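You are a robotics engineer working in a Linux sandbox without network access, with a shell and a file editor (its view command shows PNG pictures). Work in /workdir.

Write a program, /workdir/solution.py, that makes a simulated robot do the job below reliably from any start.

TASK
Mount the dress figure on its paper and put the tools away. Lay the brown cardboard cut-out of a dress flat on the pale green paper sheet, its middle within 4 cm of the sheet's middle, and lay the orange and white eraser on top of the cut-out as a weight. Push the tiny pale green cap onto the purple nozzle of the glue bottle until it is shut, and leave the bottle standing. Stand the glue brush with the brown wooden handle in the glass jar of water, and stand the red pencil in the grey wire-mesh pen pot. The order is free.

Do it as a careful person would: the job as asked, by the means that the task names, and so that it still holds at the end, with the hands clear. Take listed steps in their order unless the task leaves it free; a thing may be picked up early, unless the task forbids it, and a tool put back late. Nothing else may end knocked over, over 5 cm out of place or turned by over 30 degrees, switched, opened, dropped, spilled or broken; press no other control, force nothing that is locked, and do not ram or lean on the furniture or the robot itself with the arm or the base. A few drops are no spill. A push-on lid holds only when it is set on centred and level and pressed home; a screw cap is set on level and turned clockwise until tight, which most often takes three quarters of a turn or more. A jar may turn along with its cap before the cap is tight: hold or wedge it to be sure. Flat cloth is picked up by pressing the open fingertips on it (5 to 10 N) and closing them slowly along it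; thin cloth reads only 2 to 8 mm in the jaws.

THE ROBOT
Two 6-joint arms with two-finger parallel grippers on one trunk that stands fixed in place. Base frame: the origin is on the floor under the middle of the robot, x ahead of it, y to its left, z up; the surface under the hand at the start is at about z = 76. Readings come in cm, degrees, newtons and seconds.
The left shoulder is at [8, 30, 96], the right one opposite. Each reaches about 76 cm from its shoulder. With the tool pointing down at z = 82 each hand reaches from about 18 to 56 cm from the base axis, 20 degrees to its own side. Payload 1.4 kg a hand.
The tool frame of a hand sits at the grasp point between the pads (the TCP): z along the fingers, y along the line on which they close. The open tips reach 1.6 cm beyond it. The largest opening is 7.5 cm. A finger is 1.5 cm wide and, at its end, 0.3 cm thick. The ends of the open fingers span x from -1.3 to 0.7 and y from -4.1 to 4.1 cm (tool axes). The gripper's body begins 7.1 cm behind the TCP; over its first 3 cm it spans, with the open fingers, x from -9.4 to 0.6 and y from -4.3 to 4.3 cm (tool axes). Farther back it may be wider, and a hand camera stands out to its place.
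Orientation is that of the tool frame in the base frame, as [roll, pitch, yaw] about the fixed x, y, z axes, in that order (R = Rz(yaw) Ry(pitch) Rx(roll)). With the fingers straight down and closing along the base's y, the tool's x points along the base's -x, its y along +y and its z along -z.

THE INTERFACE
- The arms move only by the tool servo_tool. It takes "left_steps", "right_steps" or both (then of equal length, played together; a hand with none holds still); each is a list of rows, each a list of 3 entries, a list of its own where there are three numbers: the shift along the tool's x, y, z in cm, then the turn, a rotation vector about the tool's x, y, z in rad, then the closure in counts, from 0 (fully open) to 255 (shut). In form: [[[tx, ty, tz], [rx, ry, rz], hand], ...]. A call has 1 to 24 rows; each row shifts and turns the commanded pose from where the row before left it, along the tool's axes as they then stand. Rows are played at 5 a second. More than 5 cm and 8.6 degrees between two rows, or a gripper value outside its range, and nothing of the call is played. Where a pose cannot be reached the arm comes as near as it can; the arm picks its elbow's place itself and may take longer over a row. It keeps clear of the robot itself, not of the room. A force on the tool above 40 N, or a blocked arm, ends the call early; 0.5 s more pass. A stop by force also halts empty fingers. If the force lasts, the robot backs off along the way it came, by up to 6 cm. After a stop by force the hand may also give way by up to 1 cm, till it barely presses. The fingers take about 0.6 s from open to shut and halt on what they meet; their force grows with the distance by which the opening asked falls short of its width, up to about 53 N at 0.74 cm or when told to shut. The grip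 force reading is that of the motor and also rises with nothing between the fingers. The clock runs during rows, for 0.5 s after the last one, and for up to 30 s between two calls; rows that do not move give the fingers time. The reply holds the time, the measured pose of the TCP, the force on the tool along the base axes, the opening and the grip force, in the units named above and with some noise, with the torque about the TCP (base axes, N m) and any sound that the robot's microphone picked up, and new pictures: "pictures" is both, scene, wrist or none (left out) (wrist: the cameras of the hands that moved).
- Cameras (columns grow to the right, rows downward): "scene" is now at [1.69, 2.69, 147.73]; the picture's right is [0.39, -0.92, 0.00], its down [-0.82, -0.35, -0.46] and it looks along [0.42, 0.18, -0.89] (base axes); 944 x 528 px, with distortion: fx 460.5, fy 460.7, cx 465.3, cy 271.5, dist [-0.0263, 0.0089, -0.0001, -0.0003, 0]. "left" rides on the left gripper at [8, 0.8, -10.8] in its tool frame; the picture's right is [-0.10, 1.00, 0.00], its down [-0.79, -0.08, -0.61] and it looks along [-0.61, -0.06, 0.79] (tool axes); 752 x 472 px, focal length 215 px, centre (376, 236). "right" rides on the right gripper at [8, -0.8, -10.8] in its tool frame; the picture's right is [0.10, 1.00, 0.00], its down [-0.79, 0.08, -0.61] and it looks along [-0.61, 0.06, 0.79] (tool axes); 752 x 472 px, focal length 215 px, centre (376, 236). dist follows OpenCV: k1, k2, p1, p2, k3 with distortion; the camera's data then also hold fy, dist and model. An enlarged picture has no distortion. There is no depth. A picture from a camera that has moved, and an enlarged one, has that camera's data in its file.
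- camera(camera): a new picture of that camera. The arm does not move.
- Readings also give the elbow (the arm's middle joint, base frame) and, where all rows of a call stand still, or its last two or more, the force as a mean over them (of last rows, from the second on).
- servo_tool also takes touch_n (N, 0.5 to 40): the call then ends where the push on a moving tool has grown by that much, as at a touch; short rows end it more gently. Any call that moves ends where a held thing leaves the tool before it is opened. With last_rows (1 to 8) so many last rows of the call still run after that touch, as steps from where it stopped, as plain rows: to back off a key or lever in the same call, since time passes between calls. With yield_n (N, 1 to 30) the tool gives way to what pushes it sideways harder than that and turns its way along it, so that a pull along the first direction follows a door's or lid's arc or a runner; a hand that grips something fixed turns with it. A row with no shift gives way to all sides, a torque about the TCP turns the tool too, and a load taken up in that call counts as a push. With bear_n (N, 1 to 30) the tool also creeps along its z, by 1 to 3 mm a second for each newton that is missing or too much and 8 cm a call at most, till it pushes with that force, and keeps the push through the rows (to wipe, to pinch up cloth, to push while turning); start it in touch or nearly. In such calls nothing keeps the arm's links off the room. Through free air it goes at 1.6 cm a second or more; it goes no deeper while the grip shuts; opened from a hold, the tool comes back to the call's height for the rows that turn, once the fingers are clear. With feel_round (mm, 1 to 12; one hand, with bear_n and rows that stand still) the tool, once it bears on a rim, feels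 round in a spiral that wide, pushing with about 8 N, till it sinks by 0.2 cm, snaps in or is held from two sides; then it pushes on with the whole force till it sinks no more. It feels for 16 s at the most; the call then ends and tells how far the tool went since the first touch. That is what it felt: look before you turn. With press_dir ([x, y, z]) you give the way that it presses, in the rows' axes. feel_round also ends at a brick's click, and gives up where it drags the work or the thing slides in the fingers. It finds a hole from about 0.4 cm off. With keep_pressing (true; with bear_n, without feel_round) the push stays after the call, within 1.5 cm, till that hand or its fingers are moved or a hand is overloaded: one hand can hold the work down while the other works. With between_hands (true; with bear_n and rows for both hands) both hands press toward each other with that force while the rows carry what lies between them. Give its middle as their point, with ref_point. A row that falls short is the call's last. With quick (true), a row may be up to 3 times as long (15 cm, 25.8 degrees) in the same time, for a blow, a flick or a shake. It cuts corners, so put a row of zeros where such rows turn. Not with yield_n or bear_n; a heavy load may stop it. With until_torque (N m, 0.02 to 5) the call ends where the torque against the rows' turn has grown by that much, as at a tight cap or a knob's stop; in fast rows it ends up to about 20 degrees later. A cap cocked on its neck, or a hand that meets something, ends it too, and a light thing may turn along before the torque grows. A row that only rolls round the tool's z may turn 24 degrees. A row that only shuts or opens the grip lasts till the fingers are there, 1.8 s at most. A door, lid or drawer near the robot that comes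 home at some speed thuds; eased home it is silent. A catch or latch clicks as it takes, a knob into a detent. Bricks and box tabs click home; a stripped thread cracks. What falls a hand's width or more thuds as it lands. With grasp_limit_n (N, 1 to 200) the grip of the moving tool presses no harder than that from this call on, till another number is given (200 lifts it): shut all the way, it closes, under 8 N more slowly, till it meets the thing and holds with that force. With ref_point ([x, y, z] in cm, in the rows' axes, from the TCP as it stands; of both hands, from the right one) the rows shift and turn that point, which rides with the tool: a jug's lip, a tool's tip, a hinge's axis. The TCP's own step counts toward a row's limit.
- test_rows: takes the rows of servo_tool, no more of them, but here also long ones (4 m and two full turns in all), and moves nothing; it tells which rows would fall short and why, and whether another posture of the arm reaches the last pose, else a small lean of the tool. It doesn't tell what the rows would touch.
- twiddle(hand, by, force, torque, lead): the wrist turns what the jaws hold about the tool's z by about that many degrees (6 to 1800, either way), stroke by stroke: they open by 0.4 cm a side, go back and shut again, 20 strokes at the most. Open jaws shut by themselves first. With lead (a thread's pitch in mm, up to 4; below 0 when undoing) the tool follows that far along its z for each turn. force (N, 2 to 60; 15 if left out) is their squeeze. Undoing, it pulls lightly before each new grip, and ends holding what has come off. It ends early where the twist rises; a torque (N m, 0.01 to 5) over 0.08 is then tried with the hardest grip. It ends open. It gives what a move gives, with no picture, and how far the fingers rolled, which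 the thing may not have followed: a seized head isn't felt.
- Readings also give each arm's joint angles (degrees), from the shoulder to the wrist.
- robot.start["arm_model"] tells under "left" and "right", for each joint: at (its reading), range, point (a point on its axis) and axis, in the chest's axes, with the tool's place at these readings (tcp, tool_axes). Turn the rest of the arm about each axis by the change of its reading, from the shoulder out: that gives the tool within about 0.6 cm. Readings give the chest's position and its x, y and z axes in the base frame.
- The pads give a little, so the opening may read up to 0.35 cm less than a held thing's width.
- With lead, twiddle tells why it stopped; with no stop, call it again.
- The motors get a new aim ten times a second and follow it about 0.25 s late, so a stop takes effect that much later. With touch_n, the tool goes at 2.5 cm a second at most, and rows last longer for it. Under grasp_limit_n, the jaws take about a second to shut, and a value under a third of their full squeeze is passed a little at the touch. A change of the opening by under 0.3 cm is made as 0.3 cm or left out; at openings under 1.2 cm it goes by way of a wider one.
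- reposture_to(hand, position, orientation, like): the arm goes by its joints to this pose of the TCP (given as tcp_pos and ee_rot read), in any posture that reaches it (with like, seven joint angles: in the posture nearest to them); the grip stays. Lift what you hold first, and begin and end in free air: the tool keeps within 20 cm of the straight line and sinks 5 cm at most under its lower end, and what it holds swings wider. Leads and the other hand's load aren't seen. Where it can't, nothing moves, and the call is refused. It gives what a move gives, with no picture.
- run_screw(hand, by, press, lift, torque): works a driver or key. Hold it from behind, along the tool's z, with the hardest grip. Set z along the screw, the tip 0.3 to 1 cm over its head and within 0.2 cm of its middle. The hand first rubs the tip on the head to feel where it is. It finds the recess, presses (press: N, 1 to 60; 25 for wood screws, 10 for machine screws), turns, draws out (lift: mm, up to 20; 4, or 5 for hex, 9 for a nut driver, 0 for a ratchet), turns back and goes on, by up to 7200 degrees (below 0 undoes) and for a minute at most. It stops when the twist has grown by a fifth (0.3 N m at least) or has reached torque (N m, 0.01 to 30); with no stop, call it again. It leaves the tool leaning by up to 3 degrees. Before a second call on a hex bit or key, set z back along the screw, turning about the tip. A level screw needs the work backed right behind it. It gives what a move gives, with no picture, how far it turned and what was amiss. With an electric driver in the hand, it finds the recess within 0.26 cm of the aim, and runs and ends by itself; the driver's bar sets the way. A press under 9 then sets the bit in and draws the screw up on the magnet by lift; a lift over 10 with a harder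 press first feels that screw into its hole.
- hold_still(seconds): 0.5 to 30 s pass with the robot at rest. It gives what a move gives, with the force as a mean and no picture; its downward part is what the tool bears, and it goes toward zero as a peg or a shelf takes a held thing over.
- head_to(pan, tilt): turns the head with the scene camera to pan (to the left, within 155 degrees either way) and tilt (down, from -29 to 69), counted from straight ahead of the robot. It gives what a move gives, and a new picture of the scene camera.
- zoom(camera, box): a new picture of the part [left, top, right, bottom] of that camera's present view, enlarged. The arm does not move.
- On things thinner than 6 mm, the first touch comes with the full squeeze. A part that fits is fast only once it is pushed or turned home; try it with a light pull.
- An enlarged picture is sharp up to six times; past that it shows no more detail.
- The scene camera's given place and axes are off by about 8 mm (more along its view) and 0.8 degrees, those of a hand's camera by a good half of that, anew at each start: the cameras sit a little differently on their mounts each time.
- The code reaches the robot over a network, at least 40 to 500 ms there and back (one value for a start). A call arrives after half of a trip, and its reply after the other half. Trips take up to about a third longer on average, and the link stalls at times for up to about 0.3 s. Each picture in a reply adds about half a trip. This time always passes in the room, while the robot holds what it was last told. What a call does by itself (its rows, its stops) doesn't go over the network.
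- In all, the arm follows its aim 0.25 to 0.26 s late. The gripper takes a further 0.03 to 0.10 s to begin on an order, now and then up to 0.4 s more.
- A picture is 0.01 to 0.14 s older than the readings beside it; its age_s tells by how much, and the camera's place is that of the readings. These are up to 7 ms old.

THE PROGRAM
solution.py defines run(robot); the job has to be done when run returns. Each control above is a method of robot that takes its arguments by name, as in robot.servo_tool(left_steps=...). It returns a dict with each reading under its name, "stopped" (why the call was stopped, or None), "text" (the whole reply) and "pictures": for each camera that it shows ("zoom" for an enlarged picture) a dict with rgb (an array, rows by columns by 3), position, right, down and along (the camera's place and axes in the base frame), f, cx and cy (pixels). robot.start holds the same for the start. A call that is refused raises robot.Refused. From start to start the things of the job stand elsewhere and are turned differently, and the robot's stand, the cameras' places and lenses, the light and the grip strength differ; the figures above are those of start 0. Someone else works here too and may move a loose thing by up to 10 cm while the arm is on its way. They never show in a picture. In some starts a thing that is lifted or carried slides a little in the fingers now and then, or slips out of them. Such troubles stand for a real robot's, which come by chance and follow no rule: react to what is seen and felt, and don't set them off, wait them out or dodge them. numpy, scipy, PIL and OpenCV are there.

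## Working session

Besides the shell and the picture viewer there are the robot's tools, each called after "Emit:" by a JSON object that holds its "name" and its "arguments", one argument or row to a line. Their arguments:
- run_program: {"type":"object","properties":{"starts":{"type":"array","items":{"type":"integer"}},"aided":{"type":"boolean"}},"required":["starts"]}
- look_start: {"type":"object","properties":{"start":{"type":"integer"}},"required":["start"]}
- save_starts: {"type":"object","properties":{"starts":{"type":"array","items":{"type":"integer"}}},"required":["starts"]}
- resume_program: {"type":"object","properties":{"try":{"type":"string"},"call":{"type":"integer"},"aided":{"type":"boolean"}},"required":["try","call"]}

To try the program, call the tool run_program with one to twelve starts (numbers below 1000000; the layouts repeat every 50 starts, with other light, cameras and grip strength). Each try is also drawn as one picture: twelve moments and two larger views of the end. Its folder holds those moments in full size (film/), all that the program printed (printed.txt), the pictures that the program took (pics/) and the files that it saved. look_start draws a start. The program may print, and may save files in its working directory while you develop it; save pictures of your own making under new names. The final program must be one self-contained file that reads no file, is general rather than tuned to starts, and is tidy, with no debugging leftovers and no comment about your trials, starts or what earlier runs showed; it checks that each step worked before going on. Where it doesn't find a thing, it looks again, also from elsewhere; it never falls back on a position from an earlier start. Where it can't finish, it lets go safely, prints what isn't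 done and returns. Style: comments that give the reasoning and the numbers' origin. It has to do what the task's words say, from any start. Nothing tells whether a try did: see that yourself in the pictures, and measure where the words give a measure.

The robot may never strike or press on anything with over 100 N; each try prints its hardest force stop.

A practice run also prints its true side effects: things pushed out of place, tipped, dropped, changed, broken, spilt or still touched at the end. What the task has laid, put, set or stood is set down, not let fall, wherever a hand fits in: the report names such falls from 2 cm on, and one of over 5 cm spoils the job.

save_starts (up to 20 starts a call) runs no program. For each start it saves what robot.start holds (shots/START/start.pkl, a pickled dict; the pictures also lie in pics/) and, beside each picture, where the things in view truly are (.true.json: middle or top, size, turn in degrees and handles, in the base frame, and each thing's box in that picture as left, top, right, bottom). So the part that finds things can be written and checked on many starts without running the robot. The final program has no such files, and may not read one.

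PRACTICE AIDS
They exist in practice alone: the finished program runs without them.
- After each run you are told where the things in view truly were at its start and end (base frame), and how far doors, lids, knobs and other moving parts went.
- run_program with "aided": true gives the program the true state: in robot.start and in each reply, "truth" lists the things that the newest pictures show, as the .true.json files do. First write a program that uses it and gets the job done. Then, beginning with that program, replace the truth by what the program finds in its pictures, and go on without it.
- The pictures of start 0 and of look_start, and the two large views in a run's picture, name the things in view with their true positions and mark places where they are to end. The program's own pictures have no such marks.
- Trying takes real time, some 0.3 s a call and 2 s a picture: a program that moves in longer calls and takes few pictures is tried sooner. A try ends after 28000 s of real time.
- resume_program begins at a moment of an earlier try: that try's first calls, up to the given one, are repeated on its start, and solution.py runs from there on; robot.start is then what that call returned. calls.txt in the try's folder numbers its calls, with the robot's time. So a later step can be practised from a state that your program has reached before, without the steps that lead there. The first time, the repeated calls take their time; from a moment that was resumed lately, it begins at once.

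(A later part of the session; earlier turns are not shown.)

View /workdir/dev/ends_038.png

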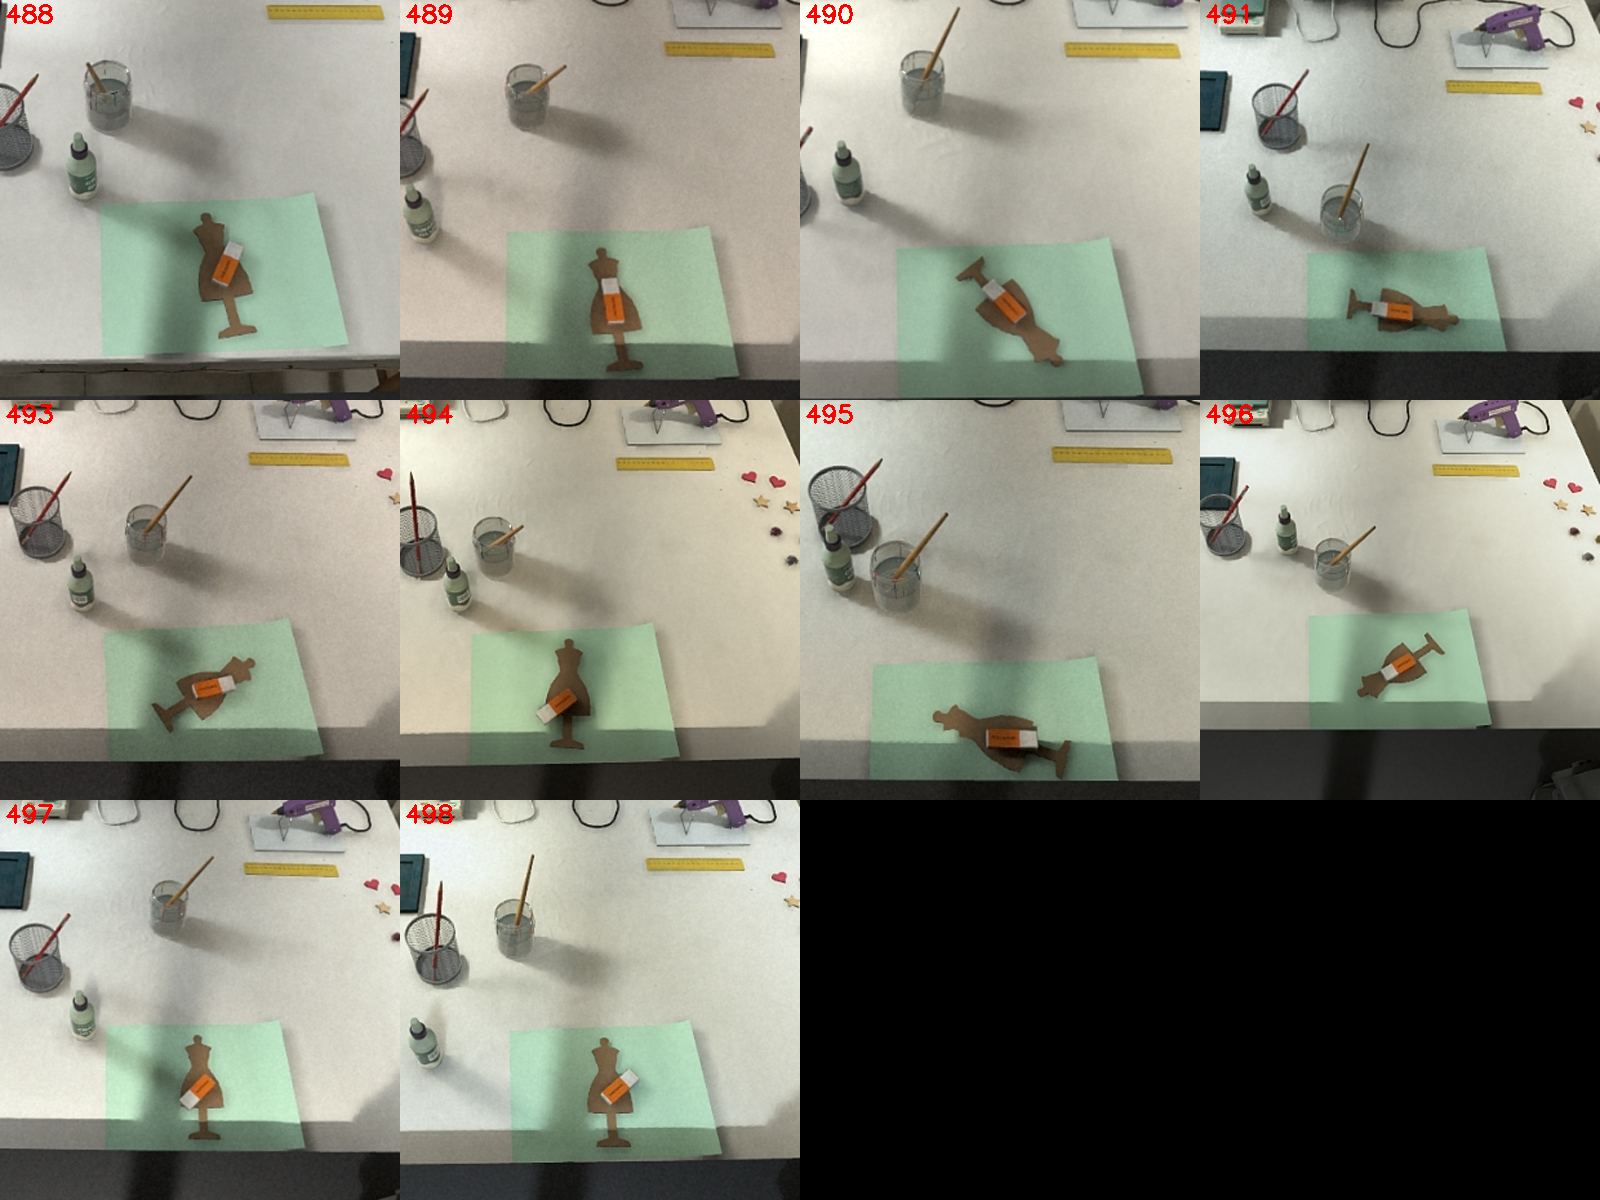

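Emit:
{"name": "run_program", "arguments": {
  "starts": [499,500,501,502,503,504,505,506,507,508]
}}

```text
start 499: the program ran to its end; ended at 296 s after 163 calls; force stops 0; side effects: none; picture: runs/039_start499/film.png
truly, at the start (base frame, cm): cardboard dress cut-out middle [51.2, -23.3, 76.2], turned 89.0 degrees; green paper sheet middle [29.0, -12.0, 76.2], its own corners [[18.1, 2.6, 76.1], [18.9, -27.0, 77.0], [39.9, -26.3, 77.4], [39.1, 3.1, 76.1]], 100% lying open; eraser middle [62.2, -7.2, 76.6], turned -131.0 degrees; glue bottle middle [39.4, 5.8, 82.4], turned -163.0 degrees; glue brush middle [29.4, 36.3, 76.6], turned 84.0 degrees; brush water jar middle [48.1, 7.1, 80.4], turned -92.0 degrees; pencil middle [35.7, 17.2, 76.4], turned -12.0 degrees; pen pot middle [59.9, 3.2, 80.9], turned 175.0 degrees; masking tape roll middle [60.0, 35.0, 76.9], turned -90.0 degrees; glue bottle cap middle [33.0, 10.0, 77.1], turned -90.0 degrees; rolled paper rose middle [52.0, -53.5, 76.6], turned -90.0 degrees; rolled paper rose middle [58.5, -52.5, 76.6], turned -90.0 degrees; cardboard base middle [29.9, 59.8, 76.5], turned 0.0 degrees; rolled paper rose middle [56.5, -57.5, 76.6], turned -90.0 degrees; photo frame middle [72.6, 26.6, 76.5], turned -90.0 degrees; lake photo middle [51.5, 61.5, 76.1], its own corners [[46.3, 64.1, 76.0], [47.1, 57.7, 76.0], [56.7, 58.9, 76.0], [55.9, 65.3, 76.0]], 100% lying open
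truly, at the end (base frame, cm): cardboard dress cut-out middle [29.0, -12.5, 76.2], turned 18.0 degrees; green paper sheet middle [29.0, -12.0, 76.1], its own corners [[18.1, 2.6, 76.1], [18.9, -27.0, 77.0], [39.8, -26.3, 77.4], [39.1, 3.1, 76.1]], 100% lying open; eraser middle [29.5, -14.2, 76.9], turned -88.0 degrees; glue bottle middle [39.4, 5.9, 82.4], turned -163.0 degrees; glue brush middle [45.9, 5.8, 85.4], turned 22.0 degrees; brush water jar middle [48.1, 7.1, 80.4], turned -92.0 degrees; pencil middle [60.6, 1.7, 83.6], turned -67.0 degrees; pen pot middle [59.9, 3.2, 80.9], turned 175.0 degrees; cardboard base middle [29.9, 59.8, 76.5], turned 0.0 degrees; lake photo middle [51.5, 61.5, 76.1], its own corners [[46.3, 64.1, 76.0], [47.1, 57.7, 76.0], [56.7, 58.9, 76.0], [55.9, 65.3, 76.0]], 100% lying open
truly, parts that move: printer power key slides from 0 (shut) to 2 (open) mm: -0 at the start, -0 to -0 on the way, -0 at the end; printer print key slides from 0 (shut) to 2 (open) mm: -0 at the start, -0 to -0 on the way, -0 at the end; glue gun stand turns from 0 (shut) to 95 (open) degrees: 0.2 at the start, 0.2 to 0.2 on the way, 0.2 at the end
Done: all five steps are checked.

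start 500: the program ran to its end; ended at 478 s after 214 calls; force stops 0; side effects: eraser tipped; picture: runs/039_start500/film.png
truly, at the start (base frame, cm): cardboard dress cut-out middle [57.0, -18.0, 76.2], turned -42.0 degrees; green paper sheet middle [34.0, -7.0, 76.2], its own corners [[23.1, 7.6, 76.1], [23.9, -22.0, 77.0], [44.9, -21.3, 77.4], [44.1, 8.1, 76.1]], 100% lying open; eraser middle [65.8, 2.2, 76.6], turned 81.0 degrees; glue bottle middle [48.0, 12.3, 82.4], turned 113.0 degrees; glue brush middle [31.8, 39.0, 76.6], turned -95.0 degrees; brush water jar middle [58.0, -1.2, 80.4], turned -158.0 degrees; pencil middle [46.6, 33.0, 76.4], turned 107.0 degrees; pen pot middle [68.1, 15.4, 80.9], turned 11.0 degrees; glue bottle cap middle [38.0, 15.0, 77.1], turned -90.0 degrees; rolled paper rose middle [57.0, -48.5, 76.6], turned -90.0 degrees; masking tape roll middle [65.0, 40.0, 76.9], turned -90.0 degrees; rolled paper rose middle [61.5, -52.5, 76.6], turned -90.0 degrees; cardboard base middle [34.9, 64.8, 76.5], turned 0.0 degrees; wooden star middle [71.0, -47.2, 76.2], turned -80.0 degrees; wooden star middle [69.6, -52.6, 76.2], turned -50.0 degrees; photo frame middle [77.6, 31.6, 76.5], turned -90.0 degrees
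truly, at the end (base frame, cm): cardboard dress cut-out middle [33.8, -7.2, 76.2], turned -69.0 degrees; green paper sheet middle [34.0, -7.0, 76.1], its own corners [[23.1, 7.5, 76.1], [23.9, -22.0, 77.0], [44.9, -21.3, 77.4], [44.1, 8.1, 76.1]], 100% lying open; eraser middle [33.8, -8.1, 77.5], turned -38.0 degrees; glue bottle middle [48.0, 12.3, 82.4], turned 113.0 degrees; glue brush middle [58.3, -3.2, 84.3], turned 97.0 degrees; brush water jar middle [58.0, -1.2, 80.4], turned -158.0 degrees; pencil middle [69.8, 15.1, 83.6], turned -27.0 degrees; pen pot middle [68.1, 15.4, 80.9], turned 11.0 degrees; cardboard base middle [34.9, 64.8, 76.5], turned 0.0 degrees
truly, parts that move: glue gun stand turns from 0 (shut) to 95 (open) degrees: 0.2 at the start, 0.2 to 0.2 on the way, 0.2 at the end; glue stick in the gun slides from 0 (shut) to 52 (open) mm: 0 at the start, 0 to 0 on the way, 0 at the end; printer print key slides from 0 (shut) to 2 (open) mm: -0 at the start, -0 to -0 on the way, -0 at the end; printer power key slides from 0 (shut) to 2 (open) mm: -0 at the start, -0 to -0 on the way, -0 at the end; glue gun trigger slides from 0 (shut) to 11 (open) mm: -0 at the start, -0 to -0 on the way, -0 at the end; printer lid turns from 0 (shut) to 105 (open) degrees: -0 at the start, -0 to -0 on the way, -0 at the end
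Looking again: the eraser lies otherwise than planned for
Done: all five steps are checked.

start 501: the program ran to its end; ended at 307 s after 154 calls; force stops 0; side effects: none; picture: runs/039_start501/film.png
truly, at the start (base frame, cm): cardboard dress cut-out middle [45.0, -15.0, 76.2], turned 0.0 degrees; green paper sheet middle [29.0, -12.0, 76.2], its own corners [[18.1, 2.6, 76.1], [18.9, -27.0, 77.0], [39.9, -26.3, 77.4], [39.1, 3.1, 76.1]], 100% lying open; eraser middle [46.7, -1.3, 76.6], turned -86.0 degrees; glue bottle middle [38.4, 6.5, 82.4], turned 68.0 degrees; glue brush middle [37.9, 39.9, 76.6], turned 162.0 degrees; brush water jar middle [55.1, -0.4, 80.4], turned 126.0 degrees; pencil middle [29.0, 30.3, 76.4], turned 18.0 degrees; pen pot middle [52.6, 16.6, 80.9], turned -63.0 degrees; masking tape roll middle [60.0, 35.0, 76.9], turned -90.0 degrees; glue bottle cap middle [33.0, 10.0, 77.1], turned -90.0 degrees; rolled paper rose middle [52.0, -53.5, 76.6], turned -90.0 degrees; rolled paper rose middle [58.5, -52.5, 76.6], turned -90.0 degrees; cardboard base middle [29.9, 59.8, 76.5], turned 0.0 degrees; rolled paper rose middle [56.5, -57.5, 76.6], turned -90.0 degrees; photo frame middle [72.6, 26.6, 76.5], turned -90.0 degrees; lake photo middle [51.5, 61.5, 76.1], its own corners [[46.3, 64.1, 76.0], [47.1, 57.7, 76.0], [56.7, 58.9, 76.0], [55.9, 65.3, 76.0]], 100% lying open
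truly, at the end (base frame, cm): cardboard dress cut-out middle [28.9, -12.2, 76.2], turned 0.0 degrees; green paper sheet middle [29.0, -11.9, 76.2], its own corners [[18.1, 2.6, 76.1], [18.9, -27.0, 76.5], [39.8, -26.3, 77.7], [39.1, 3.2, 76.1]], 100% lying open; eraser middle [28.7, -13.5, 76.9], turned -112.0 degrees; glue bottle middle [38.4, 6.5, 82.4], turned 68.0 degrees; glue brush middle [57.3, -0.3, 84.5], turned -175.0 degrees; brush water jar middle [55.1, -0.4, 80.4], turned 126.0 degrees; pencil middle [52.7, 15.0, 83.6], turned -82.0 degrees; pen pot middle [52.6, 16.6, 80.9], turned -63.0 degrees; cardboard base middle [29.9, 59.8, 76.5], turned 0.0 degrees; lake photo middle [51.5, 61.5, 76.1], its own corners [[46.3, 64.1, 76.0], [47.1, 57.7, 76.0], [56.7, 58.9, 76.0], [55.9, 65.3, 76.0]], 100% lying open
truly, parts that move: glue gun stand turns from 0 (shut) to 95 (open) degrees: 0.2 at the start, 0.2 to 0.2 on the way, 0.2 at the end; printer power key slides from 0 (shut) to 2 (open) mm: -0 at the start, -0 to -0 on the way, -0 at the end; printer print key slides from 0 (shut) to 2 (open) mm: -0 at the start, -0 to -0 on the way, -0 at the end
Done: all five steps are checked.

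start 502: the program ran to its end; ended at 309 s after 163 calls; force stops 0; side effects: none; picture: runs/039_start502/film.png
truly, at the start (base frame, cm): cardboard dress cut-out middle [40.2, -10.6, 76.2], turned -4.0 degrees; green paper sheet middle [24.0, -7.0, 76.2], its own corners [[13.1, 7.6, 76.1], [13.9, -22.0, 77.0], [34.9, -21.3, 77.4], [34.1, 8.1, 76.1]], 100% lying open; eraser middle [55.2, -9.2, 76.6], turned -154.0 degrees; glue bottle middle [34.3, 11.5, 82.4], turned 172.0 degrees; glue brush middle [43.3, 35.3, 76.6], turned -57.0 degrees; brush water jar middle [55.0, 2.0, 80.4], turned -17.0 degrees; pencil middle [41.0, 20.0, 76.4], turned 30.0 degrees; pen pot middle [60.5, 14.3, 80.9], turned -143.0 degrees; masking tape roll middle [55.0, 40.0, 76.9], turned -90.0 degrees; glue bottle cap middle [28.0, 15.0, 77.1], turned -90.0 degrees; rolled paper rose middle [47.0, -48.5, 76.6], turned -90.0 degrees; rolled paper rose middle [53.5, -47.5, 76.6], turned -90.0 degrees; rolled paper rose middle [51.5, -52.5, 76.6], turned -90.0 degrees; photo frame middle [67.6, 31.6, 76.5], turned -90.0 degrees; wooden star middle [59.6, -52.6, 76.2], turned -50.0 degrees; ruler middle [71.5, -30.0, 76.1], turned -91.0 degrees
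truly, at the end (base frame, cm): cardboard dress cut-out middle [24.3, -7.4, 76.2], turned -18.0 degrees; green paper sheet middle [24.0, -7.0, 76.1], its own corners [[13.1, 7.6, 76.1], [13.9, -22.0, 77.0], [34.9, -21.3, 77.4], [34.1, 8.1, 76.2]], 100% lying open; eraser middle [23.8, -9.3, 76.9], turned -89.0 degrees; glue bottle middle [34.3, 11.5, 82.4], turned 172.0 degrees; glue brush middle [55.8, 0.1, 84.3], turned 112.0 degrees; brush water jar middle [55.0, 2.0, 80.4], turned -17.0 degrees; pencil middle [61.0, 12.8, 83.6], turned -67.0 degrees; pen pot middle [60.5, 14.3, 80.9], turned -143.0 degrees; cardboard base middle [24.9, 64.8, 76.5], turned 0.0 degrees; lake photo middle [46.5, 66.5, 76.1], its own corners [[41.3, 69.1, 76.0], [42.1, 62.7, 76.0], [51.7, 63.9, 76.0], [50.9, 70.3, 76.0]], 100% lying open; rolled paper rose middle [47.0, -48.5, 76.6], turned -90.0 degrees; poppies photo middle [47.5, 76.0, 76.2], its own corners [[43.2, 79.9, 76.0], [42.2, 73.6, 76.0], [51.8, 72.1, 76.0], [52.8, 78.4, 76.0]], 100% lying open; rolled paper rose middle [51.5, -52.5, 76.6], turned -90.0 degrees
truly, parts that move: glue gun stand turns from 0 (shut) to 95 (open) degrees: 0.2 at the start, 0.2 to 0.2 on the way, 0.2 at the end; glue gun trigger slides from 0 (shut) to 11 (open) mm: -0 at the start, -0 to -0 on the way, -0 at the end; glue stick in the gun slides from 0 (shut) to 52 (open) mm: 0 at the start, 0 to 0 on the way, 0 at the end; printer print key slides from 0 (shut) to 2 (open) mm: -0 at the start, -0 to -0 on the way, -0 at the end; printer power key slides from 0 (shut) to 2 (open) mm: -0 at the start, -0 to -0 on the way, -0 at the end; printer lid turns from 0 (shut) to 105 (open) degrees: -0 at the start, -0 to -0 on the way, -0 at the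 end
Looking again: the pencil is not to be seen from above
Done: all five steps are checked.

start 503: the program ran to its end; ended at 371 s after 182 calls; force stops 0; side effects: none; picture: runs/039_start503/film.png
truly, at the start (base frame, cm): cardboard dress cut-out middle [48.1, -21.2, 76.2], turned 75.0 degrees; green paper sheet middle [24.0, -17.0, 76.2], its own corners [[13.1, -2.4, 76.1], [13.9, -32.0, 77.0], [34.9, -31.3, 77.4], [34.1, -1.9, 76.1]], 100% lying open; eraser middle [53.4, -13.1, 76.6], turned -179.0 degrees; glue bottle middle [25.7, 10.7, 82.4], turned -63.0 degrees; glue brush middle [22.4, 19.8, 76.6], turned 12.0 degrees; brush water jar middle [58.6, -0.2, 80.4], turned -27.0 degrees; pencil middle [46.5, 18.0, 76.4], turned -90.0 degrees; pen pot middle [48.1, -1.4, 80.9], turned 6.0 degrees; masking tape roll middle [55.0, 30.0, 76.9], turned -90.0 degrees; glue bottle cap middle [28.0, 5.0, 77.1], turned -90.0 degrees; lake photo middle [46.5, 56.5, 76.1], its own corners [[41.3, 59.1, 76.0], [42.1, 52.7, 76.0], [51.7, 53.9, 76.0], [50.9, 60.3, 76.0]], 100% lying open; cardboard strut middle [60.0, 51.0, 76.2], turned -102.0 degrees; photo frame middle [67.6, 21.6, 76.5], turned -90.0 degrees; cardboard base middle [24.9, 54.8, 76.5], turned 0.0 degrees; rolled paper rose middle [47.0, -58.5, 76.6], turned -90.0 degrees; rolled paper rose middle [53.5, -57.5, 76.6], turned -90.0 degrees
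truly, at the end (base frame, cm): cardboard dress cut-out middle [24.2, -17.3, 76.2], turned 149.0 degrees; green paper sheet middle [24.0, -17.0, 76.1], its own corners [[13.1, -2.4, 76.1], [13.9, -32.0, 77.0], [34.9, -31.3, 77.4], [34.1, -1.8, 76.2]], 100% lying open; eraser middle [24.2, -17.7, 76.9], turned -119.0 degrees; glue bottle middle [25.7, 10.7, 82.4], turned -63.0 degrees; glue brush middle [59.6, -2.0, 84.3], turned 115.0 degrees; brush water jar middle [58.6, -0.2, 80.4], turned -27.0 degrees; pencil middle [47.4, -2.8, 83.5], turned 87.0 degrees; pen pot middle [48.1, -1.4, 80.9], turned 6.0 degrees; cardboard base middle [24.9, 54.8, 76.5], turned 0.0 degrees; lake photo middle [46.5, 56.5, 76.1], its own corners [[41.3, 59.1, 76.0], [42.1, 52.7, 76.0], [51.7, 53.9, 76.0], [50.9, 60.3, 76.0]], 100% lying open; rolled paper rose middle [47.0, -58.5, 76.6], turned -90.0 degrees; poppies photo middle [47.5, 66.0, 76.2], its own corners [[43.2, 69.9, 76.0], [42.2, 63.6, 76.0], [51.8, 62.1, 76.0], [52.8, 68.4, 76.0]], 100% lying open; rolled paper rose middle [51.5, -62.5, 76.6], turned -90.0 degrees
truly, parts that move: printer power key slides from 0 (shut) to 2 (open) mm: -0 at the start, -0 to -0 on the way, -0 at the end; printer print key slides from 0 (shut) to 2 (open) mm: -0 at the start, -0 to -0 on the way, -0 at the end; glue gun stand turns from 0 (shut) to 95 (open) degrees: 0.2 at the start, 0.2 to 0.2 on the way, 0.2 at the end; glue gun switch slides from 0 (shut) to 7 (open) mm: 0 at the start, 0 to 0 on the way, 0 at the end
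Looking again: the eraser is not to be seen from above
Done: all five steps are checked.

start 504: the program ran to its end; ended at 312 s after 162 calls; force stops 0; side effects: none; picture: runs/039_start504/film.png
truly, at the start (base frame, cm): cardboard dress cut-out middle [44.0, -10.8, 76.2], turned 50.0 degrees; green paper sheet middle [24.0, -7.0, 76.2], its own corners [[13.1, 7.6, 76.1], [13.9, -22.0, 77.0], [34.9, -21.3, 77.4], [34.1, 8.1, 76.1]], 100% lying open; eraser middle [58.2, -4.0, 76.6], turned 155.0 degrees; glue bottle middle [43.6, 16.7, 82.4], turned 121.0 degrees; glue brush middle [25.7, 36.2, 76.6], turned -54.0 degrees; brush water jar middle [41.1, 4.8, 80.4], turned 43.0 degrees; pencil middle [24.4, 21.3, 76.4], turned 178.0 degrees; pen pot middle [54.5, 17.4, 80.9], turned -3.0 degrees; masking tape roll middle [55.0, 40.0, 76.9], turned -90.0 degrees; glue bottle cap middle [28.0, 15.0, 77.1], turned -90.0 degrees; rolled paper rose middle [47.0, -48.5, 76.6], turned -90.0 degrees; rolled paper rose middle [53.5, -47.5, 76.6], turned -90.0 degrees; rolled paper rose middle [51.5, -52.5, 76.6], turned -90.0 degrees; photo frame middle [67.6, 31.6, 76.5], turned -90.0 degrees; wooden star middle [59.6, -52.6, 76.2], turned -50.0 degrees; ruler middle [71.5, -30.0, 76.1], turned -91.0 degrees
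truly, at the end (base frame, cm): cardboard dress cut-out middle [24.2, -7.0, 76.2], turned 169.0 degrees; green paper sheet middle [24.0, -7.0, 76.1], its own corners [[13.1, 7.6, 76.1], [13.9, -22.0, 77.0], [34.8, -21.3, 77.4], [34.1, 8.1, 76.2]], 100% lying open; eraser middle [24.4, -7.6, 76.9], turned -89.0 degrees; glue bottle middle [43.6, 16.6, 82.4], turned 121.0 degrees; glue brush middle [41.4, 2.8, 84.4], turned 110.0 degrees; brush water jar middle [41.1, 4.8, 80.4], turned 43.0 degrees; pencil middle [54.9, 16.0, 83.5], turned 102.0 degrees; pen pot middle [54.5, 17.4, 80.9], turned -3.0 degrees; cardboard base middle [24.9, 64.8, 76.5], turned 0.0 degrees; lake photo middle [46.5, 66.5, 76.1], its own corners [[41.3, 69.1, 76.0], [42.1, 62.7, 76.0], [51.7, 63.9, 76.0], [50.9, 70.3, 76.0]], 100% lying open; rolled paper rose middle [47.0, -48.5, 76.6], turned -90.0 degrees; rolled paper rose middle [51.5, -52.5, 76.6], turned -90.0 degrees; poppies photo middle [47.5, 76.0, 76.2], its own corners [[43.2, 79.9, 76.0], [42.2, 73.6, 76.0], [51.8, 72.1, 76.0], [52.8, 78.4, 76.0]], 100% lying open
truly, parts that move: glue gun switch slides from 0 (shut) to 7 (open) mm: 0 at the start, 0 to 0 on the way, 0 at the end; glue gun stand turns from 0 (shut) to 95 (open) degrees: 0.2 at the start, 0.2 to 0.2 on the way, 0.2 at the end; glue gun trigger slides from 0 (shut) to 11 (open) mm: -0 at the start, -0 to -0 on the way, -0 at the end; glue stick in the gun slides from 0 (shut) to 52 (open) mm: 0 at the start, 0 to 0 on the way, 0 at the end; printer print key slides from 0 (shut) to 2 (open) mm: -0 at the start, -0 to -0 on the way, -0 at the end; printer power key slides from 0 (shut) to 2 (open) mm: -0 at the start, -0 to -0 on the way, -0 at the end; printer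 lid turns from 0 (shut) to 105 (open) degrees: -0 at the start, -0 to -0 on the way, -0 at the end
Looking again: the brush is not to be seen from above
Done: all five steps are checked.

start 505: the program ran to its end; ended at 363 s after 178 calls; force stops 0; side effects: none; picture: runs/039_start505/film.png
truly, at the start (base frame, cm): cardboard dress cut-out middle [58.2, -20.2, 76.2], turned 36.0 degrees; green paper sheet middle [29.0, -12.0, 76.2], its own corners [[18.1, 2.6, 76.1], [18.9, -27.0, 77.0], [39.9, -26.3, 77.4], [39.1, 3.1, 76.1]], 100% lying open; eraser middle [57.5, -6.3, 76.6], turned -9.0 degrees; glue bottle middle [43.4, 3.9, 82.4], turned 162.0 degrees; glue brush middle [31.2, 37.5, 76.6], turned -131.0 degrees; brush water jar middle [45.0, 12.0, 80.4], turned -162.0 degrees; pencil middle [31.8, 19.3, 76.4], turned -9.0 degrees; pen pot middle [65.8, 8.9, 80.9], turned 68.0 degrees; masking tape roll middle [60.0, 35.0, 76.9], turned -90.0 degrees; glue bottle cap middle [33.0, 10.0, 77.1], turned -90.0 degrees; rolled paper rose middle [52.0, -53.5, 76.6], turned -90.0 degrees; rolled paper rose middle [58.5, -52.5, 76.6], turned -90.0 degrees; cardboard base middle [29.9, 59.8, 76.5], turned 0.0 degrees; rolled paper rose middle [56.5, -57.5, 76.6], turned -90.0 degrees; photo frame middle [72.6, 26.6, 76.5], turned -90.0 degrees; lake photo middle [51.5, 61.5, 76.1], its own corners [[46.3, 64.1, 76.0], [47.1, 57.7, 76.0], [56.7, 58.9, 76.0], [55.9, 65.3, 76.0]], 100% lying open
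truly, at the end (base frame, cm): cardboard dress cut-out middle [28.9, -11.9, 76.2], turned -89.0 degrees; green paper sheet middle [28.7, -11.7, 76.1], its own corners [[17.6, 2.7, 76.1], [18.8, -26.9, 77.0], [39.7, -26.0, 77.4], [38.6, 3.5, 76.1]], 100% lying open; eraser middle [27.4, -11.3, 76.9], turned 130.0 degrees; glue bottle middle [43.4, 3.9, 82.4], turned 162.0 degrees; glue brush middle [45.1, 9.9, 84.3], turned 98.0 degrees; brush water jar middle [45.0, 12.0, 80.4], turned -162.0 degrees; pencil middle [66.7, 7.5, 83.6], turned -49.0 degrees; pen pot middle [65.8, 8.9, 80.9], turned 68.0 degrees; cardboard base middle [29.9, 59.8, 76.5], turned 0.0 degrees; lake photo middle [51.5, 61.5, 76.1], its own corners [[46.3, 64.1, 76.0], [47.1, 57.7, 76.0], [56.7, 58.9, 76.0], [55.9, 65.3, 76.0]], 100% lying open; rolled paper rose middle [52.0, -53.5, 76.6], turned -90.0 degrees
truly, parts that move: glue gun stand turns from 0 (shut) to 95 (open) degrees: 0.2 at the start, 0.2 to 0.2 on the way, 0.2 at the end; printer power key slides from 0 (shut) to 2 (open) mm: -0 at the start, -0 to -0 on the way, -0 at the end; printer print key slides from 0 (shut) to 2 (open) mm: -0 at the start, -0 to -0 on the way, -0 at the end; printer lid turns from 0 (shut) to 105 (open) degrees: -0 at the start, -0 to -0 on the way, -0 at the end
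Done: all five steps are checked.

start 506: the program ran to its end; ended at 346 s after 168 calls; force stops 0; side effects: none; picture: runs/039_start506/film.png
truly, at the start (base frame, cm): cardboard dress cut-out middle [52.2, -18.3, 76.2], turned 73.0 degrees; green paper sheet middle [29.0, -12.0, 76.2], its own corners [[18.1, 2.6, 76.1], [18.9, -27.0, 77.0], [39.9, -26.3, 77.4], [39.1, 3.1, 76.1]], 100% lying open; eraser middle [65.8, -10.9, 76.6], turned -42.0 degrees; glue bottle middle [42.0, 13.4, 82.4], turned 77.0 degrees; glue brush middle [40.4, 38.6, 76.6], turned -14.0 degrees; brush water jar middle [50.9, -1.9, 80.4], turned -67.0 degrees; pencil middle [36.4, 22.0, 76.4], turned 4.0 degrees; pen pot middle [54.4, 11.3, 80.9], turned -38.0 degrees; masking tape roll middle [60.0, 35.0, 76.9], turned -90.0 degrees; glue bottle cap middle [33.0, 10.0, 77.1], turned -90.0 degrees; rolled paper rose middle [52.0, -53.5, 76.6], turned -90.0 degrees; rolled paper rose middle [58.5, -52.5, 76.6], turned -90.0 degrees; cardboard base middle [29.9, 59.8, 76.5], turned 0.0 degrees; rolled paper rose middle [56.5, -57.5, 76.6], turned -90.0 degrees; photo frame middle [72.6, 26.6, 76.5], turned -90.0 degrees; lake photo middle [51.5, 61.5, 76.1], its own corners [[46.3, 64.1, 76.0], [47.1, 57.7, 76.0], [56.7, 58.9, 76.0], [55.9, 65.3, 76.0]], 100% lying open
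truly, at the end (base frame, cm): cardboard dress cut-out middle [29.4, -11.8, 76.2], turned 141.0 degrees; green paper sheet middle [28.9, -12.1, 76.1], its own corners [[17.9, 2.4, 76.1], [18.8, -27.1, 77.0], [39.8, -26.4, 77.4], [38.9, 3.0, 76.2]], 100% lying open; eraser middle [29.7, -10.4, 76.9], turned 88.0 degrees; glue bottle middle [42.0, 13.4, 82.4], turned 77.0 degrees; glue brush middle [52.8, -1.2, 84.3], turned -160.0 degrees; brush water jar middle [50.9, -1.9, 80.4], turned -67.0 degrees; pencil middle [54.8, 9.7, 83.6], turned -78.0 degrees; pen pot middle [54.4, 11.3, 80.9], turned -38.0 degrees; cardboard base middle [29.9, 59.8, 76.5], turned 0.0 degrees; lake photo middle [51.5, 61.5, 76.1], its own corners [[46.3, 64.1, 76.0], [47.1, 57.7, 76.0], [56.7, 58.9, 76.0], [55.9, 65.3, 76.0]], 100% lying open; rolled paper rose middle [52.0, -53.5, 76.6], turned -90.0 degrees
truly, parts that move: glue gun switch slides from 0 (shut) to 7 (open) mm: 0 at the start, 0 to 0 on the way, 0 at the end; glue gun stand turns from 0 (shut) to 95 (open) degrees: 0.2 at the start, 0.2 to 0.2 on the way, 0.2 at the end; printer print key slides from 0 (shut) to 2 (open) mm: -0 at the start, -0 to -0 on the way, -0 at the end; glue gun trigger slides from 0 (shut) to 11 (open) mm: -0 at the start, -0 to -0 on the way, -0 at the end; printer power key slides from 0 (shut) to 2 (open) mm: -0 at the start, -0 to -0 on the way, -0 at the end
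Done: all five steps are checked.

start 507: the program ran to its end; ended at 332 s after 169 calls; force stops 0; side effects: none; picture: runs/039_start507/film.png
truly, at the start (base frame, cm): cardboard dress cut-out middle [46.8, -14.7, 76.2], turned -178.0 degrees; green paper sheet middle [29.0, -12.0, 76.2], its own corners [[18.1, 2.6, 76.1], [18.9, -27.0, 77.0], [39.9, -26.3, 77.4], [39.1, 3.1, 76.1]], 100% lying open; eraser middle [57.8, -0.2, 76.6], turned -74.0 degrees; glue bottle middle [43.3, 10.3, 82.4], turned -49.0 degrees; glue brush middle [47.7, 28.6, 76.6], turned 52.0 degrees; brush water jar middle [47.9, -1.8, 80.4], turned -9.0 degrees; pencil middle [28.2, 29.4, 76.4], turned -88.0 degrees; pen pot middle [55.6, 10.8, 80.9], turned 2.0 degrees; masking tape roll middle [60.0, 35.0, 76.9], turned -90.0 degrees; glue bottle cap middle [33.0, 10.0, 77.1], turned -90.0 degrees; rolled paper rose middle [52.0, -53.5, 76.6], turned -90.0 degrees; rolled paper rose middle [58.5, -52.5, 76.6], turned -90.0 degrees; cardboard base middle [29.9, 59.8, 76.5], turned 0.0 degrees; rolled paper rose middle [56.5, -57.5, 76.6], turned -90.0 degrees; photo frame middle [72.6, 26.6, 76.5], turned -90.0 degrees; lake photo middle [51.5, 61.5, 76.1], its own corners [[46.3, 64.1, 76.0], [47.1, 57.7, 76.0], [56.7, 58.9, 76.0], [55.9, 65.3, 76.0]], 100% lying open
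truly, at the end (base frame, cm): cardboard dress cut-out middle [28.7, -11.9, 76.2], turned -91.0 degrees; green paper sheet middle [29.0, -11.7, 76.1], its own corners [[18.1, 2.9, 76.1], [18.9, -26.7, 77.0], [39.9, -26.0, 77.4], [39.1, 3.4, 76.1]], 100% lying open; eraser middle [28.3, -12.3, 77.0], turned -58.0 degrees; glue bottle middle [43.3, 10.3, 82.4], turned -49.0 degrees; glue brush middle [45.7, -2.5, 84.6], turned 12.0 degrees; brush water jar middle [47.9, -1.8, 80.4], turned -9.0 degrees; pencil middle [56.2, 9.3, 83.6], turned -69.0 degrees; pen pot middle [55.6, 10.8, 80.9], turned 2.0 degrees; cardboard base middle [29.9, 59.8, 76.5], turned 0.0 degrees; lake photo middle [51.5, 61.5, 76.1], its own corners [[46.3, 64.1, 76.0], [47.1, 57.7, 76.0], [56.7, 58.9, 76.0], [55.9, 65.3, 76.0]], 100% lying open; rolled paper rose middle [52.0, -53.5, 76.6], turned -90.0 degrees
truly, parts that move: glue gun stand turns from 0 (shut) to 95 (open) degrees: 0.2 at the start, 0.2 to 0.2 on the way, 0.2 at the end; printer power key slides from 0 (shut) to 2 (open) mm: -0 at the start, -0 to -0 on the way, -0 at the end; printer print key slides from 0 (shut) to 2 (open) mm: -0 at the start, -0 to -0 on the way, -0 at the end
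Done: all five steps are checked.

start 508: the program ran to its end; ended at 315 s after 167 calls; force stops 0; side effects: none; picture: runs/039_start508/film.png
truly, at the start (base frame, cm): cardboard dress cut-out middle [60.9, -13.5, 76.2], turned -35.0 degrees; green paper sheet middle [34.0, -7.0, 76.2], its own corners [[23.1, 7.6, 76.1], [23.9, -22.0, 77.0], [44.9, -21.3, 77.4], [44.1, 8.1, 76.1]], 100% lying open; eraser middle [62.5, 0.1, 76.6], turned 88.0 degrees; glue bottle middle [50.4, 15.6, 82.4], turned 175.0 degrees; glue brush middle [37.1, 41.8, 76.6], turned 90.0 degrees; brush water jar middle [58.5, 9.6, 80.4], turned -95.0 degrees; pencil middle [43.1, 24.1, 76.4], turned -150.0 degrees; pen pot middle [68.8, 18.7, 80.9], turned -16.0 degrees; glue bottle cap middle [38.0, 15.0, 77.1], turned -90.0 degrees; rolled paper rose middle [57.0, -48.5, 76.6], turned -90.0 degrees; masking tape roll middle [65.0, 40.0, 76.9], turned -90.0 degrees; rolled paper rose middle [63.5, -47.5, 76.6], turned -90.0 degrees; rolled paper rose middle [61.5, -52.5, 76.6], turned -90.0 degrees; cardboard base middle [34.9, 64.8, 76.5], turned 0.0 degrees; wooden star middle [71.0, -47.2, 76.2], turned -80.0 degrees; wooden star middle [69.6, -52.6, 76.2], turned -50.0 degrees
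truly, at the end (base frame, cm): cardboard dress cut-out middle [33.9, -7.5, 76.2], turned -89.0 degrees; green paper sheet middle [34.0, -7.0, 76.2], its own corners [[23.1, 7.5, 76.1], [24.0, -22.0, 77.0], [44.9, -21.3, 77.4], [44.1, 8.2, 76.1]], 100% lying open; eraser middle [34.5, -8.6, 76.9], turned -39.0 degrees; glue bottle middle [50.4, 15.6, 82.4], turned 175.0 degrees; glue brush middle [59.2, 7.7, 84.3], turned 108.0 degrees; brush water jar middle [58.5, 9.6, 80.4], turned -95.0 degrees; pencil middle [69.7, 17.3, 83.5], turned 140.0 degrees; pen pot middle [68.8, 18.7, 80.9], turned -16.0 degrees; cardboard base middle [34.9, 64.8, 76.5], turned 0.0 degrees
truly, parts that move: glue gun stand turns from 0 (shut) to 95 (open) degrees: 0.2 at the start, 0.2 to 0.2 on the way, 0.2 at the end; glue gun trigger slides from 0 (shut) to 11 (open) mm: -0 at the start, -0 to -0 on the way, -0 at the end; glue stick in the gun slides from 0 (shut) to 52 (open) mm: 0 at the start, 0 to 0 on the way, 0 at the end; printer lid turns from 0 (shut) to 105 (open) degrees: -0 at the start, -0 to -0 on the way, -0 at the end; printer print key slides from 0 (shut) to 2 (open) mm: -0 at the start, -0 to -0 on the way, -0 at the end; printer power key slides from 0 (shut) to 2 (open) mm: -0 at the start, -0 to -0 on the way, -0 at the end
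Done: all five steps are checked.
```

```bash
cd /workdir && wc -l dev/parts/*.py solution.py && cat dev/parts/*.py | diff - solution.py && echo same && ls runs | tail -25 && ls runs/039_start500 && cat runs/039_start500/printed.txt
```

```text
   174 dev/parts/10_kin.py
   305 dev/parts/20_calib.py
   208 dev/parts/25_see.py
   158 dev/parts/28_body.py
   222 dev/parts/30_motion.py
   380 dev/parts/35_plan.py
   237 dev/parts/40_scout.py
   206 dev/parts/50_job.py
  1890 solution.py
  3780 total
same
037_start484
037_start485
037_start486
037_start487
037_start492
038_start488
038_start489
038_start490
038_start491
038_start493
038_start494
038_start495
038_start496
038_start497
038_start498
039_start499
039_start500
039_start501
039_start502
039_start503
039_start504
039_start505
039_start506
039_start507
039_start508
calls.txt
film
film.png
pics
printed.txt
solution.py
Looking again: the eraser lies otherwise than planned for
Done: all five steps are checked.
```

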